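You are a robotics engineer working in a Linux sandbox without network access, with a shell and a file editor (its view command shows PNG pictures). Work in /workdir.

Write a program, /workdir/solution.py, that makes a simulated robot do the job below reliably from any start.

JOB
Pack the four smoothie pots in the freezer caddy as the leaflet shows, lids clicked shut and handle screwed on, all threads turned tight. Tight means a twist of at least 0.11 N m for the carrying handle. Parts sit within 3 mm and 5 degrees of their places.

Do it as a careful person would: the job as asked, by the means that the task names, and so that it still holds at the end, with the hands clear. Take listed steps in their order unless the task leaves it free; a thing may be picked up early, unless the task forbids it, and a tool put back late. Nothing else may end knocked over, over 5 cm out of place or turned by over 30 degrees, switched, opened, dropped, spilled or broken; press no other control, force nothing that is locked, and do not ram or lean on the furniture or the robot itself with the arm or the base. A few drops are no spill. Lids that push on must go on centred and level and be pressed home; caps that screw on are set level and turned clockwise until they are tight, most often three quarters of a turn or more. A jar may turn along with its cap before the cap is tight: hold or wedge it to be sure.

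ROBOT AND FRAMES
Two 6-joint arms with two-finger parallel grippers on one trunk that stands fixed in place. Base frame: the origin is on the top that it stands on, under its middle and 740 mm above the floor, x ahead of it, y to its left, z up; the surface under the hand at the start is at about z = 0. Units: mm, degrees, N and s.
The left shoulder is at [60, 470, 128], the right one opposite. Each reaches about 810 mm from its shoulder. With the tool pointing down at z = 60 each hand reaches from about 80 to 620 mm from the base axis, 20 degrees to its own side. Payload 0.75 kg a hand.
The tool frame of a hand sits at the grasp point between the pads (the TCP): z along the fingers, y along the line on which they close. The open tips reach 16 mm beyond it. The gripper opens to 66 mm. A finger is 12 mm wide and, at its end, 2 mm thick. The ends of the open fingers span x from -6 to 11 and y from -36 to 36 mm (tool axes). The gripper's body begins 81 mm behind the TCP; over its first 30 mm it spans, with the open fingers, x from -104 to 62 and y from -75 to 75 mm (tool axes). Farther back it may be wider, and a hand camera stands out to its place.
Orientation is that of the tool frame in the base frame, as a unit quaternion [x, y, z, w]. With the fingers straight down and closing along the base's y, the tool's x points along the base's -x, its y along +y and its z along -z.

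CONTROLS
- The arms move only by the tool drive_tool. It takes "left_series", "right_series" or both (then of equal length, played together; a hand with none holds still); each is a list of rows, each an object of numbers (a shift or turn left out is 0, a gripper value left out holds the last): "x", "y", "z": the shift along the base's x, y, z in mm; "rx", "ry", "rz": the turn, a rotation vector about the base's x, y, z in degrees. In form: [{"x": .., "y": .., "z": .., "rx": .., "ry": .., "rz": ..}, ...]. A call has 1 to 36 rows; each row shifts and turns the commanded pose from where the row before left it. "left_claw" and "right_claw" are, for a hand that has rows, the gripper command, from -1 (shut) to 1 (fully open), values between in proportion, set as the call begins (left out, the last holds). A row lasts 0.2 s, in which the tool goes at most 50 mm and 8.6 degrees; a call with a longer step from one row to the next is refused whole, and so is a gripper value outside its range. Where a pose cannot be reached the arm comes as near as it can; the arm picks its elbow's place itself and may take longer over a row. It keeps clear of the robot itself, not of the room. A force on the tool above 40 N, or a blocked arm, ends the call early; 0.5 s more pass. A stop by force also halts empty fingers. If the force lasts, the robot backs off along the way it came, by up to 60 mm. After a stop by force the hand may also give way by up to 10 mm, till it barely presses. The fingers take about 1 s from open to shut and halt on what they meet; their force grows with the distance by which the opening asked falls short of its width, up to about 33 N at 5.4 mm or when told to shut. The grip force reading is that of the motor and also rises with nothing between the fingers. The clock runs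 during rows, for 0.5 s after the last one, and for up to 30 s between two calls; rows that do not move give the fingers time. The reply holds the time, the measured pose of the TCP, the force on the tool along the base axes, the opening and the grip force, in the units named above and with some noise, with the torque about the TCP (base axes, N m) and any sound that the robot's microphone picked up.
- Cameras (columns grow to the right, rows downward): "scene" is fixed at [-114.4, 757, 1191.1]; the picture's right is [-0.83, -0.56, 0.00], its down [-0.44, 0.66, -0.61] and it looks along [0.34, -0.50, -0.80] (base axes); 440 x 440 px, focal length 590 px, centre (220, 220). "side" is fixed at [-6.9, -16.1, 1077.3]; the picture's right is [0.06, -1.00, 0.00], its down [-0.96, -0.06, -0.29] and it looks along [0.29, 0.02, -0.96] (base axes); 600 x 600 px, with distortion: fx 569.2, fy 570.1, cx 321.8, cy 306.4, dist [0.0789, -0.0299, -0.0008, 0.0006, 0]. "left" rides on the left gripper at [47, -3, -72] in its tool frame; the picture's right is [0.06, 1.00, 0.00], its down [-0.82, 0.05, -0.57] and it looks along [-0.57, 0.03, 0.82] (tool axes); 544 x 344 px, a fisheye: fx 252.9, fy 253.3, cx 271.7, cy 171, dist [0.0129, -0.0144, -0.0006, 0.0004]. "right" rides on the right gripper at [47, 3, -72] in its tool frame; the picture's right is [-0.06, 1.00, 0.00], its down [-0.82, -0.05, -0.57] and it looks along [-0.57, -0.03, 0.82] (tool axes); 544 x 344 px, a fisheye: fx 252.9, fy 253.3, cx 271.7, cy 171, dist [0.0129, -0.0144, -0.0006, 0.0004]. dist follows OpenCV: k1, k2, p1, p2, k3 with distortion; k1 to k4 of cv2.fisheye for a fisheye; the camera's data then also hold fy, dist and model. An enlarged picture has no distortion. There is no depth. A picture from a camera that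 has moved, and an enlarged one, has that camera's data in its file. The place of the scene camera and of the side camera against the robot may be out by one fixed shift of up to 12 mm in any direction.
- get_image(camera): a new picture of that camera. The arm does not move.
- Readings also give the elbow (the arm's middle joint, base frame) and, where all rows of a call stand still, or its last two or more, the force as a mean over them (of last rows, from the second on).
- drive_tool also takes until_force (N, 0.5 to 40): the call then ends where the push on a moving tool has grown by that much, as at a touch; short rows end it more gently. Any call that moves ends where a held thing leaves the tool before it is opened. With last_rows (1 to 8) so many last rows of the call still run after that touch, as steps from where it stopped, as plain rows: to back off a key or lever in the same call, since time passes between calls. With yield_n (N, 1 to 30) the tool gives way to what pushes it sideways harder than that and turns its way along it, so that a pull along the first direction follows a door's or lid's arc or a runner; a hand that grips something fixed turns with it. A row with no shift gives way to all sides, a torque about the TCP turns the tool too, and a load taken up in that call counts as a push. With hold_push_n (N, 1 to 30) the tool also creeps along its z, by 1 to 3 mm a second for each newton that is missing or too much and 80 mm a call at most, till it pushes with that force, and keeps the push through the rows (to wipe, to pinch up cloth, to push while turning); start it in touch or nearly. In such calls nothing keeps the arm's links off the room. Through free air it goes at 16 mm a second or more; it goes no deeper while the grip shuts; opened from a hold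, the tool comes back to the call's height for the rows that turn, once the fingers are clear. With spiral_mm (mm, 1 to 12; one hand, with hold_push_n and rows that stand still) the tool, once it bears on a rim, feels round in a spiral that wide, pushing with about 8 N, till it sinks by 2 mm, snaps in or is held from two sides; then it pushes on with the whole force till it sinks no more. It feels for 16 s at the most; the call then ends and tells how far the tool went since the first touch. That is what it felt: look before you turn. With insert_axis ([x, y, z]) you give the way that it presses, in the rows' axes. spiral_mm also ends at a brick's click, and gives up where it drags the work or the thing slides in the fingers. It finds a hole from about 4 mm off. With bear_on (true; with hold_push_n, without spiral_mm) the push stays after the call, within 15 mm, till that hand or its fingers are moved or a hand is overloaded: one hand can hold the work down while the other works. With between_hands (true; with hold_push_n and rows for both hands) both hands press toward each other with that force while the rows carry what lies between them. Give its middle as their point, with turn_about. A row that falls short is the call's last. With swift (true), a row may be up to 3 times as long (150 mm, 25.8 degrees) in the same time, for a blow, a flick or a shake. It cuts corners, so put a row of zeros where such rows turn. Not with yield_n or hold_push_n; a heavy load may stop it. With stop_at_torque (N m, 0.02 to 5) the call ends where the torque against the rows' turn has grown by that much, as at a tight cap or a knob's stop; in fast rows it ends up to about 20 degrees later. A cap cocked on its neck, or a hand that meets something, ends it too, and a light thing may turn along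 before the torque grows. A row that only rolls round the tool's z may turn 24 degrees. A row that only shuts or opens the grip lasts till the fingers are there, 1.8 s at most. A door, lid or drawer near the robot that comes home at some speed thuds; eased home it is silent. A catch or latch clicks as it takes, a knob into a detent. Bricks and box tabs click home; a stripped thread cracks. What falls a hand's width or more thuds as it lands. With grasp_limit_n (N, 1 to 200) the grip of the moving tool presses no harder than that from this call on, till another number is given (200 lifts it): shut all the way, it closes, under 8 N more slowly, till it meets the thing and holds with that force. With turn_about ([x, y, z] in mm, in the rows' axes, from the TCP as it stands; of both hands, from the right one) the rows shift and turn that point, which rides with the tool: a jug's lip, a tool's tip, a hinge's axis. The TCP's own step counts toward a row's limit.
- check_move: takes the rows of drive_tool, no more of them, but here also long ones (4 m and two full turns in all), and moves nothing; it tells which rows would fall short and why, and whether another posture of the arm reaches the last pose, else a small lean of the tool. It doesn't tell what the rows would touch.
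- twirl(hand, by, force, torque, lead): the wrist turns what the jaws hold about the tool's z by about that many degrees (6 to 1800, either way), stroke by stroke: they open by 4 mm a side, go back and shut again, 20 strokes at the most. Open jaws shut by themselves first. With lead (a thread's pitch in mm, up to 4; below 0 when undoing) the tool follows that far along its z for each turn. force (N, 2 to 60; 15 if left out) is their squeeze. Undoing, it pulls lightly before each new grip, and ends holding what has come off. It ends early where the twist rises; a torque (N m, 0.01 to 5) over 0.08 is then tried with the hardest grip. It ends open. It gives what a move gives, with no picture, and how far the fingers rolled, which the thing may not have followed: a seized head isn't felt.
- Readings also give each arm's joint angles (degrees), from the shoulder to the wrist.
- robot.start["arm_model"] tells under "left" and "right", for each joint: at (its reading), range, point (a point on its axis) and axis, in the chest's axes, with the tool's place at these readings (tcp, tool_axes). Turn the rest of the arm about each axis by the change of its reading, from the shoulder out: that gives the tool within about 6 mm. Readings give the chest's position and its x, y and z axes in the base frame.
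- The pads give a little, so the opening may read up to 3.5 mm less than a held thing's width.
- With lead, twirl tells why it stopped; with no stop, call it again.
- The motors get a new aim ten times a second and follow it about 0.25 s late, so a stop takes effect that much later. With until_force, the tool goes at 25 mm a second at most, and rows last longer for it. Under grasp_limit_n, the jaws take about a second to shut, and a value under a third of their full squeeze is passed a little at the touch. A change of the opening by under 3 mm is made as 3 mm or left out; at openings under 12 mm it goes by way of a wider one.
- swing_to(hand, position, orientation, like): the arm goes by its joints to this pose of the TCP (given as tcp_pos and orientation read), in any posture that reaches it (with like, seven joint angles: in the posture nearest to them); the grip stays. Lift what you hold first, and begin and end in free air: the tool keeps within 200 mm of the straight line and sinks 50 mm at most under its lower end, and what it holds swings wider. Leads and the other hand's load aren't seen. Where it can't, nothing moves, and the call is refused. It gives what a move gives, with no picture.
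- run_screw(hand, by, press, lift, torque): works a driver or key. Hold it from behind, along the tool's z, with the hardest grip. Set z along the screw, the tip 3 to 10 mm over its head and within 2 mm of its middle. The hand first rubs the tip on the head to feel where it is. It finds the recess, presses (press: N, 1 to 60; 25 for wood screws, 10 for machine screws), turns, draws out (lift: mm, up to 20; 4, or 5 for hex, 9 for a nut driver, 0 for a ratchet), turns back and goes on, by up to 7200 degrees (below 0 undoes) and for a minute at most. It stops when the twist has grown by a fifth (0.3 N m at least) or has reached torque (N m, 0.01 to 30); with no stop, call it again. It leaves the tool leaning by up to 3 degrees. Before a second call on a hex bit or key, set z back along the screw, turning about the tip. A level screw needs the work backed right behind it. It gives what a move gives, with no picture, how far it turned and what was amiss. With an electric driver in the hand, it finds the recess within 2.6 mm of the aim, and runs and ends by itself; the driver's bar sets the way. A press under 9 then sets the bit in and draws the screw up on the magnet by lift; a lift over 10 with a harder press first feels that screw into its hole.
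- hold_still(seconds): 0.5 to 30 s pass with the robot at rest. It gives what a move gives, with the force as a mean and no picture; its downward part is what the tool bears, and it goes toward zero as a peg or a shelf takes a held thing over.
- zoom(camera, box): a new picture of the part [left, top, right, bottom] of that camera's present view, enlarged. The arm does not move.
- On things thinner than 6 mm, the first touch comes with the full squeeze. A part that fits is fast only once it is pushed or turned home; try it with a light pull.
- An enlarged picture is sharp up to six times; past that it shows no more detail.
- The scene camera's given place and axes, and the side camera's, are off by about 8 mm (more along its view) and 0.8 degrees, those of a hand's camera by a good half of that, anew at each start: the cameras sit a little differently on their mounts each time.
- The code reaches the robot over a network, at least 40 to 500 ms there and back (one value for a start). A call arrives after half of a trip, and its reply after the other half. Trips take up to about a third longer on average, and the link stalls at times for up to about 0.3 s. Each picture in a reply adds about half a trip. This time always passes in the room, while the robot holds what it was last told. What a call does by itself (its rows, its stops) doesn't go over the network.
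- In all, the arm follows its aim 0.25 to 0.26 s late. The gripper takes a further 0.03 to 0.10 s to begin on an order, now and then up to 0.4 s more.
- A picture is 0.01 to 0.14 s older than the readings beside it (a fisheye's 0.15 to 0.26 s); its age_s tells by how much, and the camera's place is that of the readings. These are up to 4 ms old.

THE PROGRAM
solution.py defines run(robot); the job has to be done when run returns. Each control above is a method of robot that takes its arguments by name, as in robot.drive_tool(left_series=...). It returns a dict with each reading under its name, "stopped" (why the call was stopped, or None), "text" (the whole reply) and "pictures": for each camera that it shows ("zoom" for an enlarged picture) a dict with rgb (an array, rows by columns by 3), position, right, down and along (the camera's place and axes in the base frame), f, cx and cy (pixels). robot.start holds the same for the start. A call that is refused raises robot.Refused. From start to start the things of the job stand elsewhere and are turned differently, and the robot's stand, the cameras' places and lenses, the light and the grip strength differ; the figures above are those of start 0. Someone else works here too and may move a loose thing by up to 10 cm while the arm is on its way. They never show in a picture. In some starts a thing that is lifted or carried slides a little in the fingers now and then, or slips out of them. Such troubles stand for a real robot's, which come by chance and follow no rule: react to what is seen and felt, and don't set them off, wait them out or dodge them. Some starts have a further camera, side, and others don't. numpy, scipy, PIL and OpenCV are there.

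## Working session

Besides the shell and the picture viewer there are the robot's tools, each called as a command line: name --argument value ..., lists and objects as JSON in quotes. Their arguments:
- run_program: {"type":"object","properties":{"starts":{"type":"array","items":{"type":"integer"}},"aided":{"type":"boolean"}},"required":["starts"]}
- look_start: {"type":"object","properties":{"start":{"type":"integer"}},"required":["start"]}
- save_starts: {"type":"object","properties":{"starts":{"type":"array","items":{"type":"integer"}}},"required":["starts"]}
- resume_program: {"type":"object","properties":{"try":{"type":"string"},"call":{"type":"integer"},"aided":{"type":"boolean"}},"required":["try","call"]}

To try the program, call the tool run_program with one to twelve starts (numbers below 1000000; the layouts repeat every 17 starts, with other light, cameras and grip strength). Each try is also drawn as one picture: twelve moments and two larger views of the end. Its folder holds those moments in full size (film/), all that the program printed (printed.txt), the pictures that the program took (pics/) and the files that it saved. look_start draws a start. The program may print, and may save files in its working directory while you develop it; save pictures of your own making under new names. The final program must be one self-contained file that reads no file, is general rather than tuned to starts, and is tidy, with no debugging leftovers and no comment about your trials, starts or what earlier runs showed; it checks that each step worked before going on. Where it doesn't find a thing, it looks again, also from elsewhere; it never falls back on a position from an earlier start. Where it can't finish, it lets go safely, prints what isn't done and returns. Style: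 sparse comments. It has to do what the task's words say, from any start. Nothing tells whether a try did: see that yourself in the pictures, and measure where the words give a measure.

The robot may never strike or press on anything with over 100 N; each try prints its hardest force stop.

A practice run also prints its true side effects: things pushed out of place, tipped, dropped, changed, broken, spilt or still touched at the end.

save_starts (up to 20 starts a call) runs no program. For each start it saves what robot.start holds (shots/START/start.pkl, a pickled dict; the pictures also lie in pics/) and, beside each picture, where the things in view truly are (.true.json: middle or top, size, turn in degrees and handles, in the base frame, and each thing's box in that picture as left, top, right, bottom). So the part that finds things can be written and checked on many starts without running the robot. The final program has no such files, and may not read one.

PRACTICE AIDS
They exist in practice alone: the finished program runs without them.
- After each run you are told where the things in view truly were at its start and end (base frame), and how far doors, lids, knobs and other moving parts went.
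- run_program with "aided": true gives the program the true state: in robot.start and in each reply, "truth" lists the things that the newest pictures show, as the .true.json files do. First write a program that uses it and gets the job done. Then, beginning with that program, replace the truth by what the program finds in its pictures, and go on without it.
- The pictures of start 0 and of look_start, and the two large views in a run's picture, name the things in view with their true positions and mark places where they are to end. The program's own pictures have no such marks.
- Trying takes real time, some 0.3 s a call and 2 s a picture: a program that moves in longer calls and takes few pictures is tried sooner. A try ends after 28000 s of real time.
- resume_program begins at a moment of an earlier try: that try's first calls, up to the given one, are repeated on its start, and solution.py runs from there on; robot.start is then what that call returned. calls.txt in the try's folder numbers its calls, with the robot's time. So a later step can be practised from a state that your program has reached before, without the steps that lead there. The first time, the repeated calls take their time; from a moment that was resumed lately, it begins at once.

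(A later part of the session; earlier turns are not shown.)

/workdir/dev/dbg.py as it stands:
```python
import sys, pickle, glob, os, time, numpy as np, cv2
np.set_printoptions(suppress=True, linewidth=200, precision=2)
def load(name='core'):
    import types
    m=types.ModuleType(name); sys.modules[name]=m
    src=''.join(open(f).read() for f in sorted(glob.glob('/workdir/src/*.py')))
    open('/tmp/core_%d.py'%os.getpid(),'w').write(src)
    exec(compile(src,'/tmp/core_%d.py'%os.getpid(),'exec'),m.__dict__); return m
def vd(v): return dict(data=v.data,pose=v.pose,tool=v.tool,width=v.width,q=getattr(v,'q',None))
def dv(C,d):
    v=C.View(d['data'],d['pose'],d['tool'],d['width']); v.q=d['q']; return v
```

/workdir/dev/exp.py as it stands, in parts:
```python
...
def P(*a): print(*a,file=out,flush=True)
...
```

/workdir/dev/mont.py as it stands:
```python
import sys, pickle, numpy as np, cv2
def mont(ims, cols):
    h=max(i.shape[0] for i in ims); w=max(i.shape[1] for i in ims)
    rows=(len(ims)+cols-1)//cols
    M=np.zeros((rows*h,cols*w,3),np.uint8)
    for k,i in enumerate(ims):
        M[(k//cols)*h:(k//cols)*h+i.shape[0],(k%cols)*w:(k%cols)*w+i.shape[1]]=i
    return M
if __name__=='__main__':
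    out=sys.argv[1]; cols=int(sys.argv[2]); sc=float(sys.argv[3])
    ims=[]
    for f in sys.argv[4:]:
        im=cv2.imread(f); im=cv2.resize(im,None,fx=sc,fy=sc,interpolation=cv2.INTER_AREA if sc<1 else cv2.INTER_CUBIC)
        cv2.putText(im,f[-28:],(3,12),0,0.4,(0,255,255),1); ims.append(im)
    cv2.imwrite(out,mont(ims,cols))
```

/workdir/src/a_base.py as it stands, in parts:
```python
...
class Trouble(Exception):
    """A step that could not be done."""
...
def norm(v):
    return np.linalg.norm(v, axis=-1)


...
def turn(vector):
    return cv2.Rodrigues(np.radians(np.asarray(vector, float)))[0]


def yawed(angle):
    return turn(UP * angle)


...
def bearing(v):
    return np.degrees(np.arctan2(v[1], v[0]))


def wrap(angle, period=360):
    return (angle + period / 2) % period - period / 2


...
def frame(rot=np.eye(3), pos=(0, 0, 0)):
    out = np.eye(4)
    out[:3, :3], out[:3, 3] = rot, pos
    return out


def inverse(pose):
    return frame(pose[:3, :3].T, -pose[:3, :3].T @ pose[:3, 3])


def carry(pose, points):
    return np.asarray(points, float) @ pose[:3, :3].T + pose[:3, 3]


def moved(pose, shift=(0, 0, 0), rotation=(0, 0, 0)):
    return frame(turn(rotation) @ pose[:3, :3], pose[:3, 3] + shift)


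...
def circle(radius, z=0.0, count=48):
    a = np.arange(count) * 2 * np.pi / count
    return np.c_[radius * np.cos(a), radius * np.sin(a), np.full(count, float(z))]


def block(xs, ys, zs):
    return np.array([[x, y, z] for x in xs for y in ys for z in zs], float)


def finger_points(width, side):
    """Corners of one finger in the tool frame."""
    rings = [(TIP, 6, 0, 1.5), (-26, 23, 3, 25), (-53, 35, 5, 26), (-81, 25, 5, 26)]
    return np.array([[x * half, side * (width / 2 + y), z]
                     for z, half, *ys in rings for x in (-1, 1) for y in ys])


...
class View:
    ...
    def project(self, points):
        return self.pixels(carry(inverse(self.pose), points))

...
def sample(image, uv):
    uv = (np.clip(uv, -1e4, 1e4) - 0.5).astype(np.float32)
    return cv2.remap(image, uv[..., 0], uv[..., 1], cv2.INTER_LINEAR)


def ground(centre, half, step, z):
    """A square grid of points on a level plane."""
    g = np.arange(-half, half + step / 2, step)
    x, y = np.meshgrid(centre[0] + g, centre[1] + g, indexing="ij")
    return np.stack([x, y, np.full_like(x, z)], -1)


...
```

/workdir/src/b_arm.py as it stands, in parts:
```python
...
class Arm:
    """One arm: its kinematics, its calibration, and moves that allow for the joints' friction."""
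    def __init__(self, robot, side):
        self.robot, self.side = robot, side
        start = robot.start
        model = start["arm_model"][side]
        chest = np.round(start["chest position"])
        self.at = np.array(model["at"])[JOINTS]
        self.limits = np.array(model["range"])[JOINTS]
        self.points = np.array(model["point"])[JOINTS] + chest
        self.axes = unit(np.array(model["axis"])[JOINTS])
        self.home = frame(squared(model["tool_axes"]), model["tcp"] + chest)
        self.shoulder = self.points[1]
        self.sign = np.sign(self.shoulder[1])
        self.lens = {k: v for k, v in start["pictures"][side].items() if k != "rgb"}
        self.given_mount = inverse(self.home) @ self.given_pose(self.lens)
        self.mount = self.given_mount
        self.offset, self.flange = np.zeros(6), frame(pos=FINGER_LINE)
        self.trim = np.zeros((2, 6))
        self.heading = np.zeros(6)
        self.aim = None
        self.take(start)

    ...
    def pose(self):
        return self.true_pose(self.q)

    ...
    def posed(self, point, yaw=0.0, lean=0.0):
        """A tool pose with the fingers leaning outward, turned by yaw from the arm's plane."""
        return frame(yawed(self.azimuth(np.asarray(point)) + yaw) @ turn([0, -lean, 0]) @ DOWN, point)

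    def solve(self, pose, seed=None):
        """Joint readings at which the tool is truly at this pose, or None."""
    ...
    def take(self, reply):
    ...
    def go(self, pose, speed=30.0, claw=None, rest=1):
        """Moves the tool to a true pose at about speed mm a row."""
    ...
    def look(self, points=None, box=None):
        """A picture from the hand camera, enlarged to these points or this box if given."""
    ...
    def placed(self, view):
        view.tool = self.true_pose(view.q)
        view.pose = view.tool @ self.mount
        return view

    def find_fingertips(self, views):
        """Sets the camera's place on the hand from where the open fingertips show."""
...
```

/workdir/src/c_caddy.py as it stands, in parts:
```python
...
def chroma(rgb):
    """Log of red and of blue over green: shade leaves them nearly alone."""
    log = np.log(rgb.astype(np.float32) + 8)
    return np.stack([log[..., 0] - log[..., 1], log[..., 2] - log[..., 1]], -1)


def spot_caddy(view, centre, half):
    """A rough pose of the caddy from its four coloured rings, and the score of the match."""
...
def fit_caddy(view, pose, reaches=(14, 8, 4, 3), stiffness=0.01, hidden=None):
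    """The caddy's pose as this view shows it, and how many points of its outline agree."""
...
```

View /workdir/dev/m1.png

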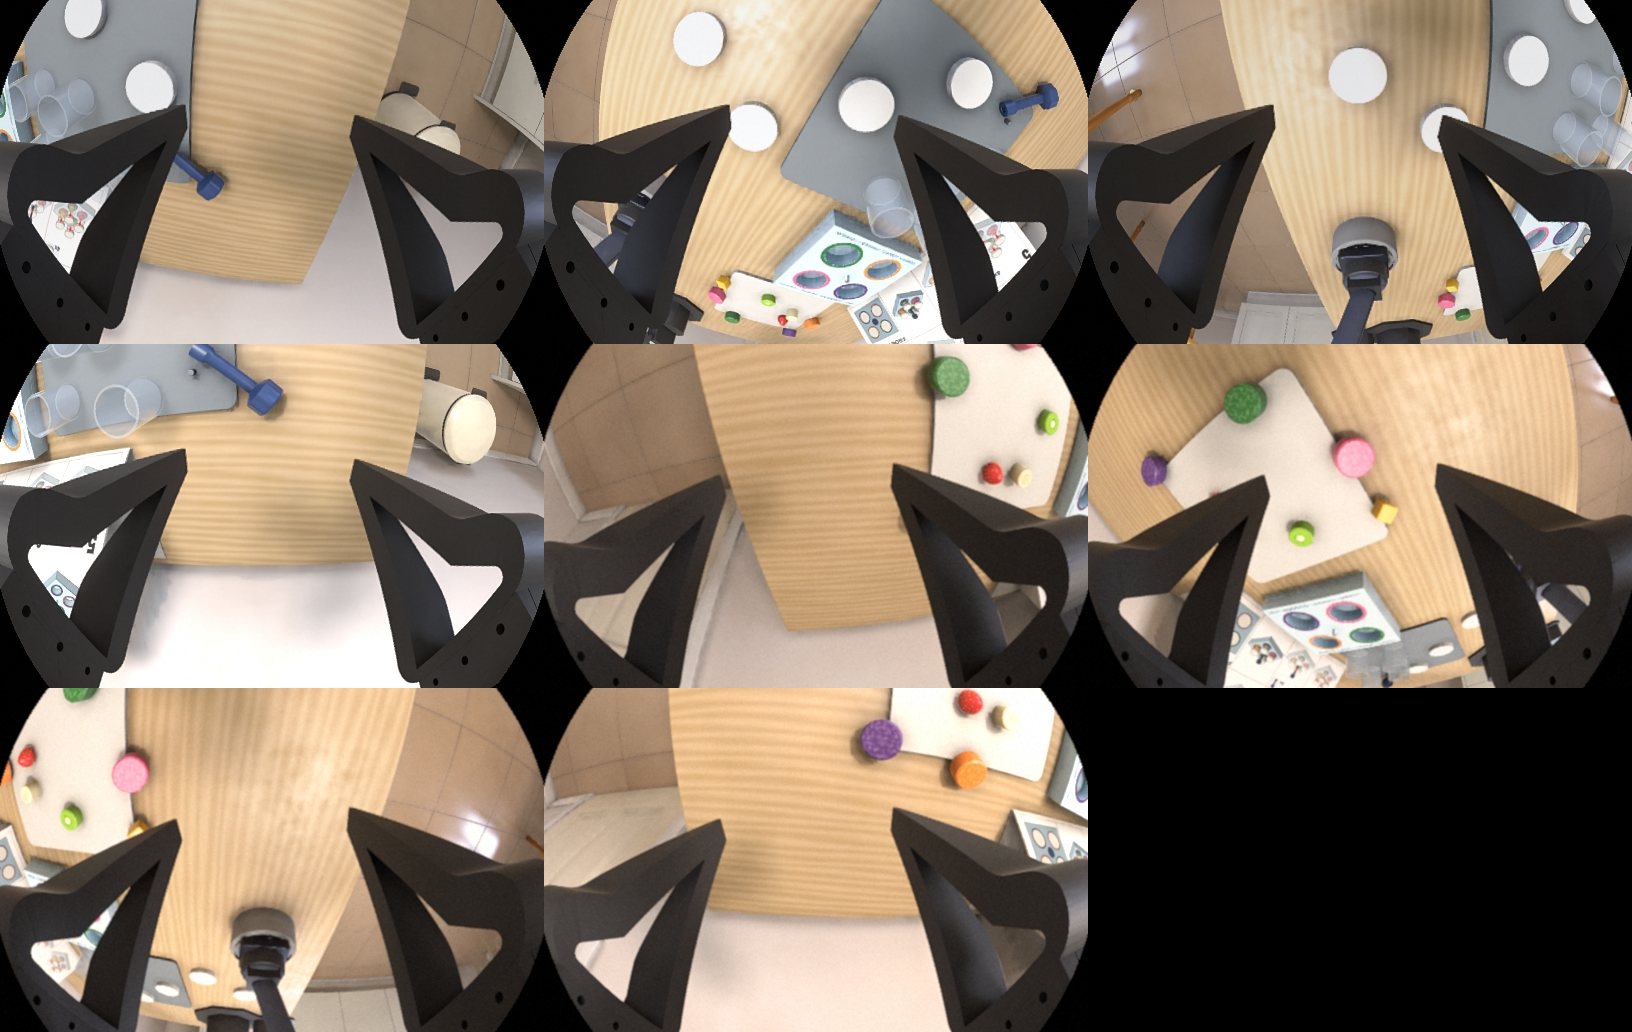

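```bash
cd /workdir; cat > src/d_spot.py <<'E'


# ---------------------------------------------------------------- finding things

class Kind:
    """A kind of part: its profile as (radius, height) rings, its colour, and how it is gripped."""

    def __init__(self, name, rings, colour=None, force=8.0, bite=4.0, sides=48):
        self.name, self.rings, self.colour, self.force, self.bite, self.sides = name, rings, colour, force, bite, sides
        self.radius = max(r for r, _ in rings)
        self.half = max(z for _, z in rings)


def drum(name, width, height, colour=None, **more):
    return Kind(name, [(width / 2, -height / 2), (width / 2, height / 2)], colour, **more)


# A colour is (hue, its spread, least and most strength), against a white lid.
POT = drum("pot", 53, 62, force=12, bite=18)
LID = drum("lid", 59, 12, (0, 1000, 0, 0.06), force=15, bite=6)
BLOCKS = {"green": drum("spinach block", 41, 22, (-131, 12, 0.3, 2)),
          "orange": drum("carrot block", 41, 22, (-51, 10, 0.45, 2)),
          "pink": drum("raspberry block", 41, 22, (20, 10, 0.3, 2)),
          "purple": drum("blueberry block", 41, 22, (56, 12, 0.3, 2))}
FRUIT = {"green": drum("banana", 28, 24, (-78, 18, 0.12, 0.3), force=3, bite=6),
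         "orange": Kind("mango", [(15.5, -11), (15.5, 11)], (-78, 9, 0.35, 2), force=3, bite=6, sides=4),
         "pink": Kind("strawberry", [(14, -13.5), (14, -5), (4, 13.5)], (-7, 10, 0.45, 2), force=3, bite=12),
         "purple": drum("kiwi", 32, 18, (-104, 9, 0.45, 2), force=3, bite=5)}
HANDLE = Kind("handle", [(16, 45), (10, -45)], (118, 18, 0.4, 2))
DECK_TINT = np.array([-0.11, 0.06])


def tones(rgb, cast):
    """Chroma without the camera's colour cast, and a little of the brightness."""
    return np.concatenate([chroma(rgb) - cast, 0.3 * np.log(rgb[..., 1:2].astype(np.float32) + 8)], -1).astype(np.float32)


def likeness(kind, tone):
    middle, spread, least, most = kind.colour
    hue, strength = np.degrees(np.arctan2(tone[..., 1], tone[..., 0])), norm(tone[..., :2])
    off = np.maximum(least - strength, 0) / (0.25 * least + 1e-3) + np.maximum(strength - most, 0) / 0.05
    return np.exp(-0.5 * (wrap(hue - middle) / spread) ** 2 - 0.5 * off ** 2)


def around(image, radius, count):
    """Copies of a map, shifted to points on a circle."""
    return np.array([np.roll(image, -np.round(at[:2]).astype(int), (0, 1)) for at in circle(radius, 0, count)])


def blob_score(kind, tone, step):
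    """High where a patch of this kind's size and colour stands out from all that is round it."""
    radius = min(kind.radius, 0.92 * kind.radius if kind.sides > 4 else 12)
    inner = around(tone, 0.62 * radius / step, 8)
    colour = inner.mean(0)
    spread = norm(inner - colour).mean(0)
    gaps = around(tone, (radius + 8) / step, 12) - colour
    contrast = np.sort(norm(gaps), 0)[2]
    score = likeness(kind, colour) * np.maximum(contrast - spread, 0) / (contrast + spread + 0.06)
    return score * (np.median(gaps[..., 2], 0) < -0.01) if kind is LID else score


def rim_score(view, grid, step):
    """High where the faint outline of a standing pot shows."""
    image = np.log(view.rgb[..., 2].astype(np.float32) + 20)
    directions = circle(1, 0, 28)[:, :2]

    def ring(z, radius):
        flat = cv2.GaussianBlur(sample(image, view.project(grid + UP * z)), (0, 0), 0.6)
        slope = np.stack(np.gradient(flat), -1)
        slope /= norm(slope)[..., None] + 0.008 * step
        parts = [np.roll(abs(slope @ d) - abs(slope @ (d[1], -d[0])), -np.round(d * radius / step).astype(int), (0, 1))
                 for d in directions]
        return np.mean(parts, 0)

    return np.max([ring(foot + 62, 26.8) + ring(foot + 62, 23.2) + ring(foot + 1, 26) for foot in (0, 8)], 0)


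def peaks(score, grid, step, gap, count):
    found, score = [], cv2.GaussianBlur(score.astype(np.float32), (0, 0), 2 / step)
    for _ in range(count):
        cell = np.unravel_index(score.argmax(), score.shape)
        found.append((grid[cell][:2], float(score[cell])))
        score[norm(grid - grid[cell]) < gap] = -1
    return found


def spot(kinds, views, centre, half, step=2.0, keep_out=None):
    """For each kind, the places where these views show it, best first, with their scores."""
    grid = ground(centre, half, step, 0)
    totals = {kind: np.zeros((2,) + grid.shape[:2]) for kind in kinds}
    for view in views:
        near = norm(grid[..., :2] - view.pose[:2, 3]) < 1.3 * view.pose[2, 3] + 60
        if not near.any():
            continue
        part = ndimage.find_objects(near.astype(np.uint8))[0]
        cells = grid[part]
        ray = cells - view.pose[:3, 3]
        steep = (abs(ray[..., 2]) / norm(ray)) ** 4
        inside = np.pad(np.ones(np.maximum(np.array(steep.shape) - 2, 0), np.float32), 1)
        uv, free = view.project(cells + UP * 18), view.free()
        tone = cv2.GaussianBlur(sample(tones(view.rgb, view.cast), uv), (0, 0), 1.6 / step)
        for kind in kinds:
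            clear = sample(free, uv) * inside
            if kind is POT:
                clear = clear * sample(free, view.project(cells + UP * 68))
            clear = cv2.blur(clear, (int((2 * kind.radius + 8) / step),) * 2, borderType=cv2.BORDER_CONSTANT)
            weight = steep * np.clip(5 * clear - 4, 0, 1)
            score = rim_score(view, cells, step) if kind is POT else blob_score(kind, tone, step)
            totals[kind][(slice(None),) + part] += [score * weight, weight]
    allowed = 1 if keep_out is None else ~keep_out(grid)
    return {kind: peaks(allowed * total / (weight + 0.1), grid, step, 1.7 * kind.radius, 7)
            for kind, (total, weight) in totals.items()}
E
cat > dev/tspot.py <<'E'
import sys; sys.path.insert(0,'/workdir/dev')
from dbg import *
C=load(); globals().update({k:v for k,v in C.__dict__.items() if not k.startswith('__')})
def casts(D):
    ref={}
    for side in('left','right'):
        c=[]
        for s,d in D['cal']:
            if s!=side: continue
            v=dv(C,d); pts=carry(D['caddy'],np.r_[circle(16,DECK,16),block([-70,70],[0],[DECK]),block([0],[-70,70],[DECK])])[None]
            uv=v.project(pts); ok=sample(v.free(),uv)[0]>.99; c+=list(sample(v.rgb,uv)[0][ok])
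        ref[side]=np.median(chroma(np.array(c)),0)-DECK_TINT
    return ref
if __name__=='__main__':
  for n in sys.argv[1:]:
    D=pickle.load(open(f'dev/sv{n}.pkl','rb')); ref=casts(D); views=[]
    for s,d in D['survey']:
        v=dv(C,d); v.cast=ref[s]; views.append(v)
    true_c=[t for t in D['truth'] if 'caddy' in t['name']][0]; sh=D['caddy'][:2,3]-true_c['centre'][:2]
    ko=lambda g:(abs(carry(inverse(D['caddy']),g)[...,:2]).max(-1)<100)|(norm(g[...,:2])<60)|(abs(g[...,1])>620)|(g[...,0]<-90)|(g[...,0]>640)
    t0=time.time(); F=spot([POT,LID,HANDLE,*BLOCKS.values(),*FRUIT.values()],views,(280,0),630,2.,ko); print('start',n,round(time.time()-t0,1))
    for k,c in F.items():
        T=[np.array(t['centre'][:2])+sh for t in D['truth'] if (k.name in t['name'] and not(k is POT and 'lid' in t['name']))]
        m=5 if k in(POT,LID) else 2; s=''
        for p,sc in c[:m]:
            e=min([norm(p-t) for t in T]+[999]); s+=' %.2f'%sc+('(%.0f)'%e if e<15 else '[%d,%d]'%tuple(p))
        print('  %-9s'%k.name[:9],s,end='\n' if k in(POT,LID,HANDLE) or k.name[:4] in('blue','kiwi') else '')
E
python dev/tspot.py 1 2 3 4 6 7 9 13 15 16
```

```text
start 1 19.8
  pot        1.15(3) 1.14[310,326] 1.00[198,378] 0.97(3) 0.90[338,-250]
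  lid        0.68(7) 0.68[250,130] 0.63(3) 0.57(3) 0.43[248,-380]
  handle     0.66[448,382] 0.39[404,320]
  spinach b  0.71(4) 0.06[300,-390]  carrot bl  0.38(7) 0.04[484,190]  raspberry  0.76(5) 0.01[342,-364]  blueberry  0.70(4) 0.01[262,-326]
  banana     0.37(9) 0.11[74,134]  mango      0.50(3) 0.11[236,-262]  strawberr  0.63(1) 0.01[264,-326]  kiwi       0.66(6) 0.01[242,-210]
start 2 19.6
  pot        1.27[228,488] 1.14(3) 1.06[336,390] 1.02(2) 0.88(9)
  lid        0.67[174,242] 0.65(5) 0.60(9) 0.35(8) 0.19[350,230]
  handle     0.41[622,514] 0.11[546,538]
  spinach b  0.60(3) 0.08[346,-202]  carrot bl  0.28(6) 0.05[480,-146]  raspberry  0.71(2) 0.01[368,-284]  blueberry  0.64(5) 0.01[448,-256]
  banana     0.37(0) 0.05[12,-322]  mango      0.57(2) 0.08[326,-282]  strawberr  0.66(1) 0.01[456,-278]  kiwi       0.63(2) 0.00[272,-110]
start 3 19.7
  pot        1.32[224,432] 1.18(1) 1.03(1) 0.91(1) 0.91(2)
  lid        0.66[204,236] 0.65(2) 0.65(2) 0.53(4) 0.19[518,238]
  handle     0.48[402,412] 0.12[420,480]
  spinach b  0.43(6) 0.06[332,-116]  carrot bl  0.62(4) 0.07[490,282]  raspberry  0.60(4) 0.01[410,-322]  blueberry  0.75(3) 0.01[270,-186]
  banana     0.37(3) 0.19[114,-82]  mango      0.25(1) 0.08[336,-300]  strawberr  0.63(2) 0.01[610,70]  kiwi       0.59(1) 0.01[322,-142]
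start 4 21.4
  pot        1.19(2) 1.14(3) 1.10(2) 0.87[198,278] 0.86[286,364]
  lid        0.69(4) 0.63(2) 0.62(2) 0.57[122,192] 0.20[324,250]
  handle     0.64[428,432] 0.42[376,372]
  spinach b  0.76(3) 0.05[280,-182]  carrot bl  0.50(2) 0.07[638,-190]  raspberry  0.53(5) 0.02[410,-388]  blueberry  0.73(3) 0.03[170,-238]
  banana     0.24(1) 0.15[410,616]  mango      0.47(4) 0.08[360,-226]  strawberr  0.69(2) 0.01[176,-260]  kiwi       0.54(2) 0.02[238,-368]
start 6 19.8
  pot        1.14(6) 1.10[322,322] 1.07(4) 0.98[220,-390] 0.86[254,-296]
  lid        0.73(3) 0.68(8) 0.67[264,126] 0.67(6) 0.18[624,-194]
  handle     0.42[406,342] 0.21[474,362]
  spinach b  0.74(7) 0.06[368,-308]  carrot bl  0.66(5) 0.04[480,-320]  raspberry  0.65(4) 0.02[484,-440]  blueberry  0.73(6) 0.01[272,-264]
  banana     0.34(4) 0.10[-38,322]  mango      0.57(4) 0.11[496,-352]  strawberr  0.68(8) 0.01[270,-286]  kiwi       0.69(4) 0.01[204,-374]
start 7 18.1
  pot        1.14(4) 1.13(4) 1.08(4) 1.04[336,322] 0.87[350,-290]
  lid        0.70(6) 0.69(2) 0.67[264,134] 0.64(5) 0.37[440,-200]
  handle     0.29[492,316] 0.29[418,344]
  spinach b  0.74(5) 0.05[398,-198]  carrot bl  0.51(2) 0.18[484,-262]  raspberry  0.66(2) 0.01[412,-324]  blueberry  0.70(5) 0.01[482,-300]
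  banana     0.32(7) 0.11[86,138]  mango      0.41(6) 0.11[492,-400]  strawberr  0.64(1) 0.03[500,-316]  kiwi       0.59(3) 0.01[246,-208]
start 9 18.2
  pot        1.14(3) 1.08(6) 0.88[236,-252] 0.82[300,376] 0.81[278,-280]
  lid        0.70[140,186] 0.65(2) 0.63(5) 0.31(9) 0.20[482,190]
  handle     0.28[246,294] 0.20[224,364]
  spinach b  0.75(2) 0.05[212,-200]  carrot bl  0.49(2) 0.10[632,-234]  raspberry  0.63(2) 0.01[562,12]  blueberry  0.66(2) 0.01[292,-232]
  banana     0.37(2) 0.10[406,616]  mango      0.56(2) 0.15[388,-228]  strawberr  0.68(7) 0.01[286,-252]  kiwi       0.59(2) 0.01[154,-176]
start 13 17.8
  pot        1.28[204,388] 1.11(1) 0.89[360,-280] 0.85(0) 0.85[572,-256]
  lid        0.65(3) 0.64(4) 0.63[262,128] 0.46(9) 0.31[482,226]
  handle     0.48[256,316] 0.37[312,266]
  spinach b  0.73(1) 0.05[456,-294]  carrot bl  0.54(7) 0.11[496,262]  raspberry  0.59(5) 0.01[294,-352]  blueberry  0.73(1) 0.01[262,-264]
  banana     0.38(3) 0.13[322,574]  mango      0.57(3) 0.15[202,-348]  strawberr  0.68(2) 0.01[596,-74]  kiwi       0.61(3) 0.02[274,-436]
start 15 17.6
  pot        1.41[216,404] 1.19(0) 1.15(1) 0.98[194,208] 0.81[104,164]
  lid        0.70(4) 0.69(3) 0.67[214,178] 0.54(10) 0.30[440,276]
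  handle     0.60[452,366] 0.36[390,322]
  spinach b  0.65(3) 0.06[284,-176]  carrot bl  0.38(6) 0.11[636,-226]  raspberry  0.68(5) 0.02[350,-380]  blueberry  0.64(1) 0.00[172,-220]
  banana     0.52(1) 0.12[398,616]  mango      0.46(4) 0.17[204,-346]  strawberr  0.70(2) 0.02[172,-248]  kiwi       0.63(1) 0.00[304,-240]
start 16 17.7
  pot        1.16(2) 1.05(4) 1.03[332,446] 1.03(2) 0.85[234,430]
  lid        0.69(5) 0.65(3) 0.61(7) 0.58[260,232] 0.39[350,328]
  handle     0.48[446,448] 0.20[506,410]
  spinach b  0.52(7) 0.05[438,-184]  carrot bl  0.48(9) 0.06[526,274]  raspberry  0.47(3) 0.02[616,-24]  blueberry  0.62(4) 0.01[382,-174]
  banana     0.44(7) 0.11[514,386]  mango      0.54(1) 0.13[310,-324]  strawberr  0.63(2) 0.01[616,-24]  kiwi       0.55(2) 0.01[282,-110]
```

```bash
cd /workdir; ls shots/4/pics; python dev/mont.py dev/m1.png 2 1.5 shots/4/pics/000_scene.png shots/4/pics/000_side.png; cat shots/4/pics/000_scene.json; cat shots/4/pics/000_side.json
```

```text
000_left.json
000_left.png
000_left.true.json
000_right.json
000_right.png
000_right.true.json
000_scene.json
000_scene.png
000_scene.true.json
000_side.json
000_side.png
000_side.true.json
{"position": [-288.2, -572.3, 721.7], "right": [0.6981, -0.716, 0.0], "down": [-0.4429, -0.4319, -0.7857], "along": [0.5626, 0.5485, -0.6186], "f": 444.7, "cx": 220.0, "cy": 220.0, "age_s": 0.043}{"position": [-0.3, 223.2, 1086.3], "right": [-0.7601, -0.6498, 0.0], "down": [-0.628, 0.7347, -0.2566], "along": [0.1667, -0.195, -0.9665], "f": 611.3, "cx": 321.8, "cy": 306.4, "fy": 612.2, "dist": [0.0789, -0.0299, -0.0008, 0.0006, 0], "model": "radial", "age_s": 0.052}
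```

View /workdir/dev/m1.png

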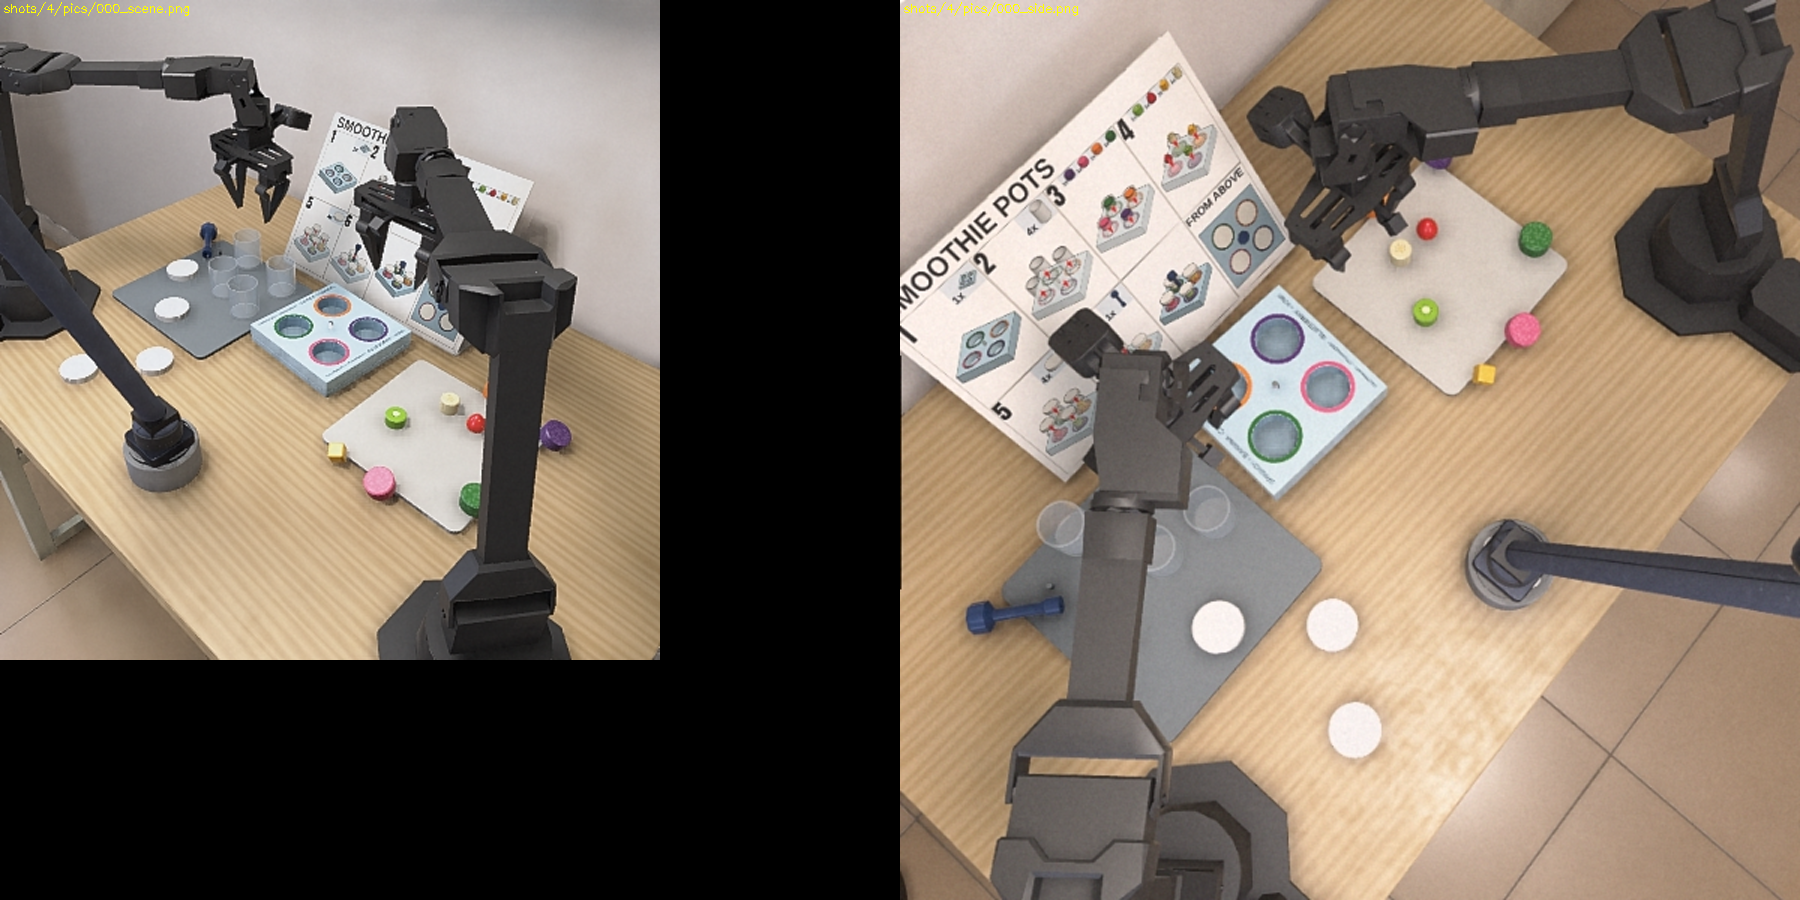

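```bash
cd /workdir; python - <<'E'
import json,numpy as np,cv2
np.set_printoptions(precision=1,suppress=True)
def ray(f,uv):
    d=json.load(open(f)); K=np.array([[d['f'],0,d['cx']],[0,d.get('fy',d['f']),d['cy']],[0,0,1]])
    xy=cv2.undistortPoints(np.array([[uv]],float),K,np.array(d.get('dist',[0]*5),float))[0,0]
    r=np.array(d['right'])*xy[0]+np.array(d['down'])*xy[1]+np.array(d['along']); return np.array(d['position']),r/np.linalg.norm(r)
def tri(*rs):
    A=[np.eye(3)-np.outer(r,r) for _,r in rs]; return np.linalg.solve(sum(A),sum(a@p for a,(p,_) in zip(A,rs)))
def onz(r,z=0): return r[0]+r[1]*(z-r[0][2])/r[1][2]
sc='shots/4/pics/000_scene.json'; sd='shots/4/pics/000_side.json'
print('TR',tri(ray(sc,(533/1.5,181/1.5)),ray(sd,(268/1.5,32/1.5))))
print('BR',onz(ray(sc,(459/1.5,354/1.5))),'BL',onz(ray(sd,(167/1.5,482/1.5))))
print('TL',onz(ray(sc,(335/1.5,113/1.5)),285))
print('pole',onz(ray(sd,(608/1.5,563/1.5)),30))
for uv in [(268,770),(330,780),(385,825)]: print('base',onz(ray(sd,(uv[0]/1.5,uv[1]/1.5)),15))
sd='start0/pics/000_side.json'
print([onz(ray(sd,u),z) for u,z in(((200,56),285),((447,68),285),((432,218),0))])
E
```

```text
TR [ 599.1 -140.1  273.6]
BR [ 472.3 -132.2    0. ] BL [458.7 273.2   0. ]
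TL [568.3 250.1 285. ]
pole [-8.2  9.9 30. ]
base [134.9 428.   15. ]
base [ 75.9 391.8  15. ]
base [ -0.6 386.4  15. ]
[array([645.3, 223.9, 285. ]), array([ 646.6, -180.8,  285. ]), array([ 518.6, -211.7,    0. ])]
```

```bash
cd /workdir; python - <<'E'
import re
s=open('src/b_arm.py').read()
s=s.replace("""        self.aim = None
        self.take(start)""","""        self.aim, self.cast = None, np.zeros(2)
        self.take(start)""")
s=s.replace("""        view.pose = view.tool @ self.mount
""","""        view.pose, view.cast = view.tool @ self.mount, self.cast
""")
open('src/b_arm.py','w').write(s)
s=open('dev/dbg.py').read()
s=s.replace("q=getattr(v,'q',None))","q=getattr(v,'q',None),cast=getattr(v,'cast',None))").replace("v.q=d['q'];","v.q=d['q']; v.cast=d.get('cast');")
open('dev/dbg.py','w').write(s)
E
cat > src/f_room.py <<'E'


# ---------------------------------------------------------------- room to move

LEAFLET_HALF, LEAFLET_TOP, LEAFLET_SLOPE = 208.0, 275.0, 0.44


def spot_leaflet(views):
    """The middle of the leaflet's lower edge, from where pale paper meets the wooden top."""
    rim = np.r_[block([0], np.linspace(-200, 200, 30), [0]),
                [(LEAFLET_SLOPE * z, y, z) for y in (-LEAFLET_HALF, LEAFLET_HALF) for z in range(10, 110, 12)]]
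    inward = np.r_[np.tile([3, 0, 7], (30, 1)), np.tile([0, 7, 0], (9, 1)), np.tile([0, -7, 0], (9, 1))]
    places = block(np.arange(380, 600, 4), np.arange(-130, 131, 6), [0])
    total, weight = 0, 0
    for view in views:
        tone, free = tones(view.rgb, view.cast), view.free()
        pale = np.clip(1.5 - (tone[..., 0] - tone[..., 1]) / 0.15, 0, 1) * (view.rgb.max(2) > 90)
        inner, outer = (view.project(places[:, None] + rim + way * inward) for way in (1, -1))
        seen = sample(free, inner) * sample(free, outer) / norm(places[:, None] + rim - view.pose[:3, 3]) ** 2
        total = total + seen * (sample(pale.astype(np.float32), inner) - sample(pale.astype(np.float32), outer))
        weight = weight + seen
    score = (total / (weight + 4e-6)).mean(1)
    return places[score.argmax()], score.max()


def hand_points(width):
    """Points over the fingers and the gripper's body, in the tool frame."""
    points = []
    for side in (-1, 1):
        rings = finger_points(width, side).reshape(4, 2, 2, 3)
        rings = np.concatenate([rings, rings.mean(1, keepdims=True)], 1).reshape(4, 6, 3)
        points += [(a + t * (b - a)) for a, b in zip(rings, rings[1:]) for t in np.arange(6) / 6]
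    body = block(np.linspace(-104, 62, 9), np.linspace(-75, 75, 8), [-81, -140])
    return np.concatenate(points + [body])


class Thing:
    def __init__(self, kind, pose):
        self.kind, self.pose, self.well = kind, pose, None

    @property
    def at(self):
        return self.pose[:3, 3]

    def columns(self):
        """Upright columns (x, y, radius, top) that hold the thing."""
        axis, half, radius = self.pose[:3, 2], self.kind.half, self.kind.radius
        ends = [self.at + axis * half * t for t in (-1, -0.5, 0, 0.5, 1)]
        return [(*end[:2], radius, end[2] + radius * norm(axis[:2])) for end in ends]


class Room:
    """What stands where."""

    def __init__(self):
        self.caddy, self.things = None, []
        self.leaflet, self.leaflet_half = np.array([435.0, 0, 0]), LEAFLET_HALF + 70

    def gap(self, points, but=()):
        """How far these points stay from all things; below 0 where they are in one."""
        columns = np.array([(0, 0, 50, 130), (-30, 0, 45, 900), (60, 470, 95, 130), (60, -470, 95, 130)]
                           + [c for thing in self.things if thing not in but for c in thing.columns()])
        beside = norm(points[:, None, :2] - columns[:, :2]) - columns[:, 2]
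        gaps = [np.maximum(beside, points[:, 2:] - columns[:, 3]).min(), points[:, 2].min() + 12]
        local = points - self.leaflet
        front = (LEAFLET_SLOPE * local[:, 2] - local[:, 0]) / np.hypot(1, LEAFLET_SLOPE) - 4
        gaps.append(np.max([front, abs(local[:, 1]) - self.leaflet_half - 8, local[:, 2] - LEAFLET_TOP - 15], 0).min())
        if self.caddy is not None and "caddy" not in but:
            local = carry(inverse(self.caddy), points)
            gaps.append(np.maximum(abs(local[:, :2]).max(1) - 95, local[:, 2] - DECK).min())
        return min(gaps)

    def off_limits(self, points):
        """Where no loose part is looked for."""
        x, y = points[..., 0], points[..., 1]
        out = (x < -90) | (x > 660) | (abs(y) > 640) | (np.hypot(x, y) < 55) | (np.hypot(x - 60, abs(y) - 470) < 100)
        out |= (x > self.leaflet[0] - 8) & (abs(y - self.leaflet[1]) < self.leaflet_half + 5)
        return out | (abs(carry(inverse(self.caddy), points)[..., :2]).max(-1) < 102)
E
cat > src/g_job.py <<'E'


# ---------------------------------------------------------------- the job

class Setup:
    """Calibrates the arms and finds what is on the table."""

    def __init__(self, robot):
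        self.robot, self.room = robot, Room()
        self.left, self.right = self.arms = [Arm(robot, side) for side in ("left", "right")]

    def park(self, arm):
        arm.go(arm.posed([250, arm.sign * 370, 230]), 45)

    def viewpoint(self, arm, point, distance, slant=0.0, yaw=0.0):
        """A tool pose from which the point shows well, as near to this slant and yaw as may be."""
        cloud = hand_points(OPEN)
        tries = [(abs(more) + 0.3 * abs(aside) + 0.2 * back, slant + more, yaw + aside, distance + back)
                 for more in range(-24, 49, 8) for aside in (0, -30, 30, -60, 60) for back in (0, 40, 80)]
        for _, slant, yaw, distance in sorted(tries):
            pose = arm.posed(point, yaw, slant - 18)
            ray = pose[:3, :3] @ turn([0, -18, 0]) @ UP
            pose[:3, 3] = point - ray * distance - pose[:3, :3] @ arm.mount[:3, 3]
            if self.room.gap(carry(pose, cloud)) > 18 and arm.solve(pose) is not None:
                return pose
        return None

    def find_caddy(self, arm):
        for place in ((230, 150), (150, 190), (320, 170)):
            arm.go(arm.posed([place[0], arm.sign * place[1], 230], 0, 15), 45, rest=2)
            pose, score = spot_caddy(arm.look(), (300, 0), 280)
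            if score > 0.3:
                self.room.caddy = frame(yawed(bearing(pose[:3, 0])), pose[:3, 3] * [1, 1, 0])
                return
        raise Trouble("the caddy was not found")

    def calibrate(self):
        sightings = []
        for arm in self.arms:
            self.park(arm)
        self.find_caddy(self.left)
        for arm in self.arms:
            centre, views = self.room.caddy[:3, 3] + UP * DECK, []
            for yaw, slant, distance in ((0, 32, 250), (45, 22, 230), (-45, 22, 230), (0, 12, 210), (25, 42, 290), (-25, 42, 290)):
                pose = self.viewpoint(arm, centre, distance, slant, yaw)
                if pose is not None:
                    arm.go(pose, 40, rest=2)
                    views.append(arm.look(box=[140, 0, 404, 264]))
            arm.find_fingertips(views)
            tints = []
            for view in map(arm.placed, views):
                pose, count = fit_caddy(view, spot_caddy(view, centre, 170)[0])
                if count > 80:
                    sightings.append((arm, view.q, inverse(view.pose) @ pose))
                    tints.extend(chroma(sample(view.rgb, view.project(carry(pose, circle(18, DECK, 16)[None])))[0]))
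            arm.cast = np.median(tints, 0) - DECK_TINT
            self.park(arm)
        self.room.caddy, worst = calibrate(sightings)
        return worst

    def survey(self, arm):
        views = []
        for reach, azimuth in ((190, 0), (190, -50), (190, -100), (340, -95), (340, -65), (480, -55), (480, -30),
                               (340, -35), (340, -5), (480, -5)):
            point = arm.shoulder * [1, 1, 0] + yawed(arm.sign * azimuth) @ [reach, 0, 0]
            pose = self.viewpoint(arm, point, 290)
            if pose is not None:
                arm.go(pose, 45, claw=OPEN, rest=2)
                views.append(arm.look())
        return views
E
cat > solution.py <<'E'
import sys
sys.path.insert(0,'/workdir/dev')
from exp import *
def run(robot):
    t0=time.time()
    J=Setup(robot); w=J.calibrate(); P('cal',w,J.room.caddy[:3,3],time.time()-t0)
    views=[]
    for a in J.arms: views+=J.survey(a); J.park(a)
    P('survey',len(views),time.time()-t0)
    J.room.leaflet,sc=spot_leaflet(views); J.room.leaflet_half=LEAFLET_HALF; P('leaflet',J.room.leaflet,sc)
    T={}
    for t in robot.start['truth']+robot.get_image(camera='scene')['truth']: T[(t['name'],tuple(np.round(np.array(t['centre'])/8)))]=t
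    T=list(T.values()); tc=[t for t in T if 'caddy' in t['name']][0]; sh=J.room.caddy[:3,3]-np.r_[tc['centre'][:2],0]
    F=spot([LID,HANDLE,*BLOCKS.values(),*FRUIT.values()],views,(280,0),630,3.,J.room.off_limits); P('spot',time.time()-t0)
    for k,c in F.items():
        P(k.name,[(p,round(s,2)) for p,s in c[:5 if k is LID else 2]])
        for p,s in c[:4 if k is LID else 1]: J.room.things.append(Thing(k,frame(pos=(*p,8+min(k.half,12)))) if k is not HANDLE else Thing(drum('handle',40,40),frame(pos=(*p,20))))
    for t in T:
        if t['name']=='freezer pot' and all(norm(x.at-t['centre']-sh)>20 for x in J.room.things): J.room.things.append(Thing(POT,frame(pos=t['centre']+sh)))
    D=dict(caddy=J.room.caddy,truth=T,shift=sh,survey=[vd(v) for v in views],close=[],leaflet=J.room.leaflet)
    for a in J.arms:
        for th in J.room.things:
            if th.at[1]*a.sign<0: continue
            vs=[]; r=75 if th.kind.name=='handle' else th.kind.radius+16
            for dist,slant,yaw in((180+r,20,-35),(115+r/2,40,20)):
                pose=J.viewpoint(a,th.at,dist,slant,yaw)
                if pose is None: P('no view',th.kind.name,th.at); continue
                if not vs:
                    hi=max(pose[2,3],125)
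                    if a.pose[2,3]<hi-15 and a.solve(moved(a.pose,UP*(hi-a.pose[2,3]))) is not None: a.go(moved(a.pose,UP*(hi-a.pose[2,3])),45,rest=0)
                a.go(pose,40,rest=2); vs.append(vd(a.look(th.at+np.r_[circle(r,-th.kind.half),circle(r,th.kind.half)])))
            D['close'].append((th.kind.name,th.at,vs))
        a.go(moved(a.pose,UP*50)); J.park(a)
    pickle.dump(D,open('data.pkl','wb')); P('done',time.time()-t0)
E
```

```text
(no output)
```

run_program --starts '[13,9]' --aided true

```text
start 13: the program ran to its end; ended at 279 s after 162 calls; force stops 0; side effects: none; picture: runs/010_start13/film.png
truly, at the start (base frame, mm): freezer caddy middle [351.0, -44.0, 24.0], turned -85.0 degrees; freezer pot middle [482.0, 224.0, 39.0], turned -41.0 degrees; frozen spinach block middle [272.0, -415.0, 18.0], turned -125.0 degrees; banana chunk middle [201.0, -348.0, 14.0], turned -95.0 degrees; freezer pot middle [440.0, 130.0, 39.0], turned -90.0 degrees; frozen carrot block middle [438.0, -190.0, 19.0], turned -173.0 degrees; mango cube middle [200.0, -215.0, 11.0], turned -40.0 degrees; freezer pot middle [383.0, 203.0, 39.0], turned 7.0 degrees; frozen raspberry block middle [256.0, -267.0, 19.0], turned 7.0 degrees; hulled strawberry middle [293.0, -349.0, 22.0], turned 122.0 degrees; freezer pot middle [457.0, 348.0, 39.0], turned 68.0 degrees; frozen blueberry block middle [357.0, -275.0, 19.0], turned 85.0 degrees; kiwi chunk middle [453.0, -293.0, 17.0], turned -163.0 degrees; pot lid middle [360.0, 122.0, 14.0], turned 114.0 degrees; pot lid middle [204.0, 390.0, 6.0], turned -86.0 degrees; pot lid middle [87.0, 186.0, 6.0], turned 179.0 degrees
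truly, at the end (base frame, mm): freezer caddy middle [351.0, -44.0, 24.0], turned -85.0 degrees; freezer pot middle [482.0, 224.0, 39.0], turned -41.0 degrees; frozen spinach block middle [272.0, -415.0, 18.0], turned -125.0 degrees; banana chunk middle [201.0, -348.0, 14.0], turned -95.0 degrees; freezer pot middle [440.0, 130.0, 39.0], turned -90.0 degrees; frozen carrot block middle [438.0, -190.0, 19.0], turned -173.0 degrees; mango cube middle [200.0, -215.0, 11.0], turned -40.0 degrees; freezer pot middle [383.0, 203.0, 39.0], turned 7.0 degrees; frozen raspberry block middle [256.0, -267.0, 19.0], turned 7.0 degrees; hulled strawberry middle [293.0, -349.0, 22.0], turned 122.0 degrees; freezer pot middle [457.0, 348.0, 39.0], turned 68.0 degrees; frozen blueberry block middle [357.0, -275.0, 19.0], turned 85.0 degrees; kiwi chunk middle [453.0, -293.0, 17.0], turned -163.0 degrees; pot lid middle [360.0, 122.0, 14.0], turned 114.0 degrees; pot lid middle [204.0, 390.0, 6.0], turned -86.0 degrees; pot lid middle [87.0, 186.0, 6.0], turned 179.0 degrees

start 9: the program ran to its end; ended at 299 s after 162 calls; force stops 0; side effects: none; picture: runs/010_start9/film.png
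truly, at the start (base frame, mm): freezer caddy middle [208.0, 11.0, 24.0], turned -179.0 degrees; freezer pot middle [434.0, 281.0, 39.0], turned -136.0 degrees; frozen spinach block middle [230.0, -299.0, 19.0], turned -15.0 degrees; banana chunk middle [385.0, -224.0, 20.0], turned -121.0 degrees; freezer pot middle [390.0, 180.0, 39.0], turned -90.0 degrees; frozen carrot block middle [398.0, -110.0, 16.0], turned -13.0 degrees; mango cube middle [155.0, -175.0, 11.0], turned -49.0 degrees; freezer pot middle [300.0, 270.0, 39.0], turned -90.0 degrees; frozen raspberry block middle [290.0, -231.0, 19.0], turned 109.0 degrees; hulled strawberry middle [317.0, -399.0, 10.0], turned -159.0 degrees; freezer pot middle [300.0, 180.0, 39.0], turned -90.0 degrees; frozen blueberry block middle [300.0, -139.0, 19.0], turned -141.0 degrees; kiwi chunk middle [211.0, -199.0, 17.0], turned -76.0 degrees; pot lid middle [325.0, 379.0, 14.0], turned -4.0 degrees; pot lid middle [47.0, 318.0, 6.0], turned 146.0 degrees; pot lid middle [210.0, 270.0, 14.0], turned -90.0 degrees
truly, at the end (base frame, mm): freezer caddy middle [208.0, 11.0, 24.0], turned -179.0 degrees; freezer pot middle [434.0, 281.0, 39.0], turned -136.0 degrees; frozen spinach block middle [230.0, -299.0, 19.0], turned -15.0 degrees; banana chunk middle [385.0, -224.0, 20.0], turned -121.0 degrees; freezer pot middle [390.0, 180.0, 39.0], turned -90.0 degrees; frozen carrot block middle [398.0, -110.0, 16.0], turned -13.0 degrees; mango cube middle [155.0, -175.0, 11.0], turned -49.0 degrees; freezer pot middle [300.0, 270.0, 39.0], turned -90.0 degrees; frozen raspberry block middle [290.0, -231.0, 19.0], turned 109.0 degrees; hulled strawberry middle [317.0, -399.0, 10.0], turned -159.0 degrees; freezer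 pot middle [300.0, 180.0, 39.0], turned -90.0 degrees; frozen blueberry block middle [300.0, -139.0, 19.0], turned -141.0 degrees; kiwi chunk middle [211.0, -199.0, 17.0], turned -76.0 degrees; pot lid middle [325.0, 379.0, 14.0], turned -4.0 degrees; pot lid middle [47.0, 318.0, 6.0], turned 146.0 degrees; pot lid middle [210.0, 270.0, 14.0], turned -90.0 degrees
```

```bash
cd /workdir; cat runs/010_start13/out.txt runs/010_start9/out.txt; cat > dev/close.py <<'E'
import sys; sys.path.insert(0,'/workdir/dev')
from dbg import *
from mont import mont
D=pickle.load(open(sys.argv[1],'rb')); ims=[]
for name,at,vs in D['close']:
    for d in vs:
        im=cv2.resize(d['data']['rgb'][...,::-1],(230,230),interpolation=cv2.INTER_AREA); cv2.putText(im,name,(2,12),0,.4,(0,255,255)); ims.append(im)
cv2.imwrite('dev/m1.png',mont(ims,8))
E
python dev/close.py runs/010_start13/data.pkl
```

```text
cal [0.37 0.44 0.54 0.31 0.97 0.89 0.5  0.27 0.47 0.33 0.63 0.51] [353.6  -46.29   0.  ] 56.18820595741272
survey 20 114.15401077270508
leaflet [516. -88.   0.] 0.518507494478745
spot 126.40580701828003
lid [(array([ 88., 186.]), 0.73), (array([205., 387.]), 0.68), (array([361., 120.]), 0.65), (array([262., 126.]), 0.59), (array([481., 222.]), 0.24)]
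handle [(array([253., 318.]), 0.49), (array([310., 267.]), 0.41)]
spinach block [(array([ 274., -417.]), 0.71), (array([ 454., -294.]), 0.05)]
carrot block [(array([ 442., -192.]), 0.58), (array([508., 261.]), 0.06)]
raspberry block [(array([ 259., -270.]), 0.72), (array([ 295., -351.]), 0.01)]
blueberry block [(array([ 361., -276.]), 0.67), (array([ 259., -267.]), 0.01)]
banana [(array([ 202., -348.]), 0.31), (array([286., 570.]), 0.14)]
mango [(array([ 202., -216.]), 0.53), (array([ 202., -348.]), 0.15)]
strawberry [(array([ 295., -351.]), 0.66), (array([ 256., -267.]), 0.01)]
kiwi [(array([ 457., -294.]), 0.61), (array([ 259., -429.]), 0.02)]
done 272.1007812023163
cal [0.65 0.36 0.37 0.49 0.52 0.43 0.46 0.51 0.41 0.51 0.38 0.22] [208.71   7.65   0.  ] 59.313705921173096
survey 20 123.09566521644592
leaflet [472.   2.   0.] 0.7450214158441403
spot 135.43390202522278
lid [(array([328., 372.]), 0.69), (array([214., 267.]), 0.67), (array([139., 186.]), 0.66), (array([ 52., 315.]), 0.64), (array([439., 276.]), 0.17)]
handle [(array([244., 297.]), 0.29), (array([223., 366.]), 0.22)]
spinach block [(array([ 229., -300.]), 0.69), (array([ 211., -201.]), 0.05)]
carrot block [(array([ 397., -114.]), 0.61), (array([ 637., -231.]), 0.06)]
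raspberry block [(array([ 289., -234.]), 0.66), (array([ 304., -120.]), 0.0)]
blueberry block [(array([ 301., -141.]), 0.58), (array([ 289., -234.]), 0.01)]
banana [(array([ 385., -228.]), 0.44), (array([418., 615.]), 0.11)]
mango [(array([ 154., -177.]), 0.57), (array([ 385., -228.]), 0.15)]
strawberry [(array([ 316., -399.]), 0.61), (array([ 295., -387.]), 0.01)]
kiwi [(array([ 211., -201.]), 0.55), (array([ 154., -177.]), 0.01)]
done 296.040367603302
```

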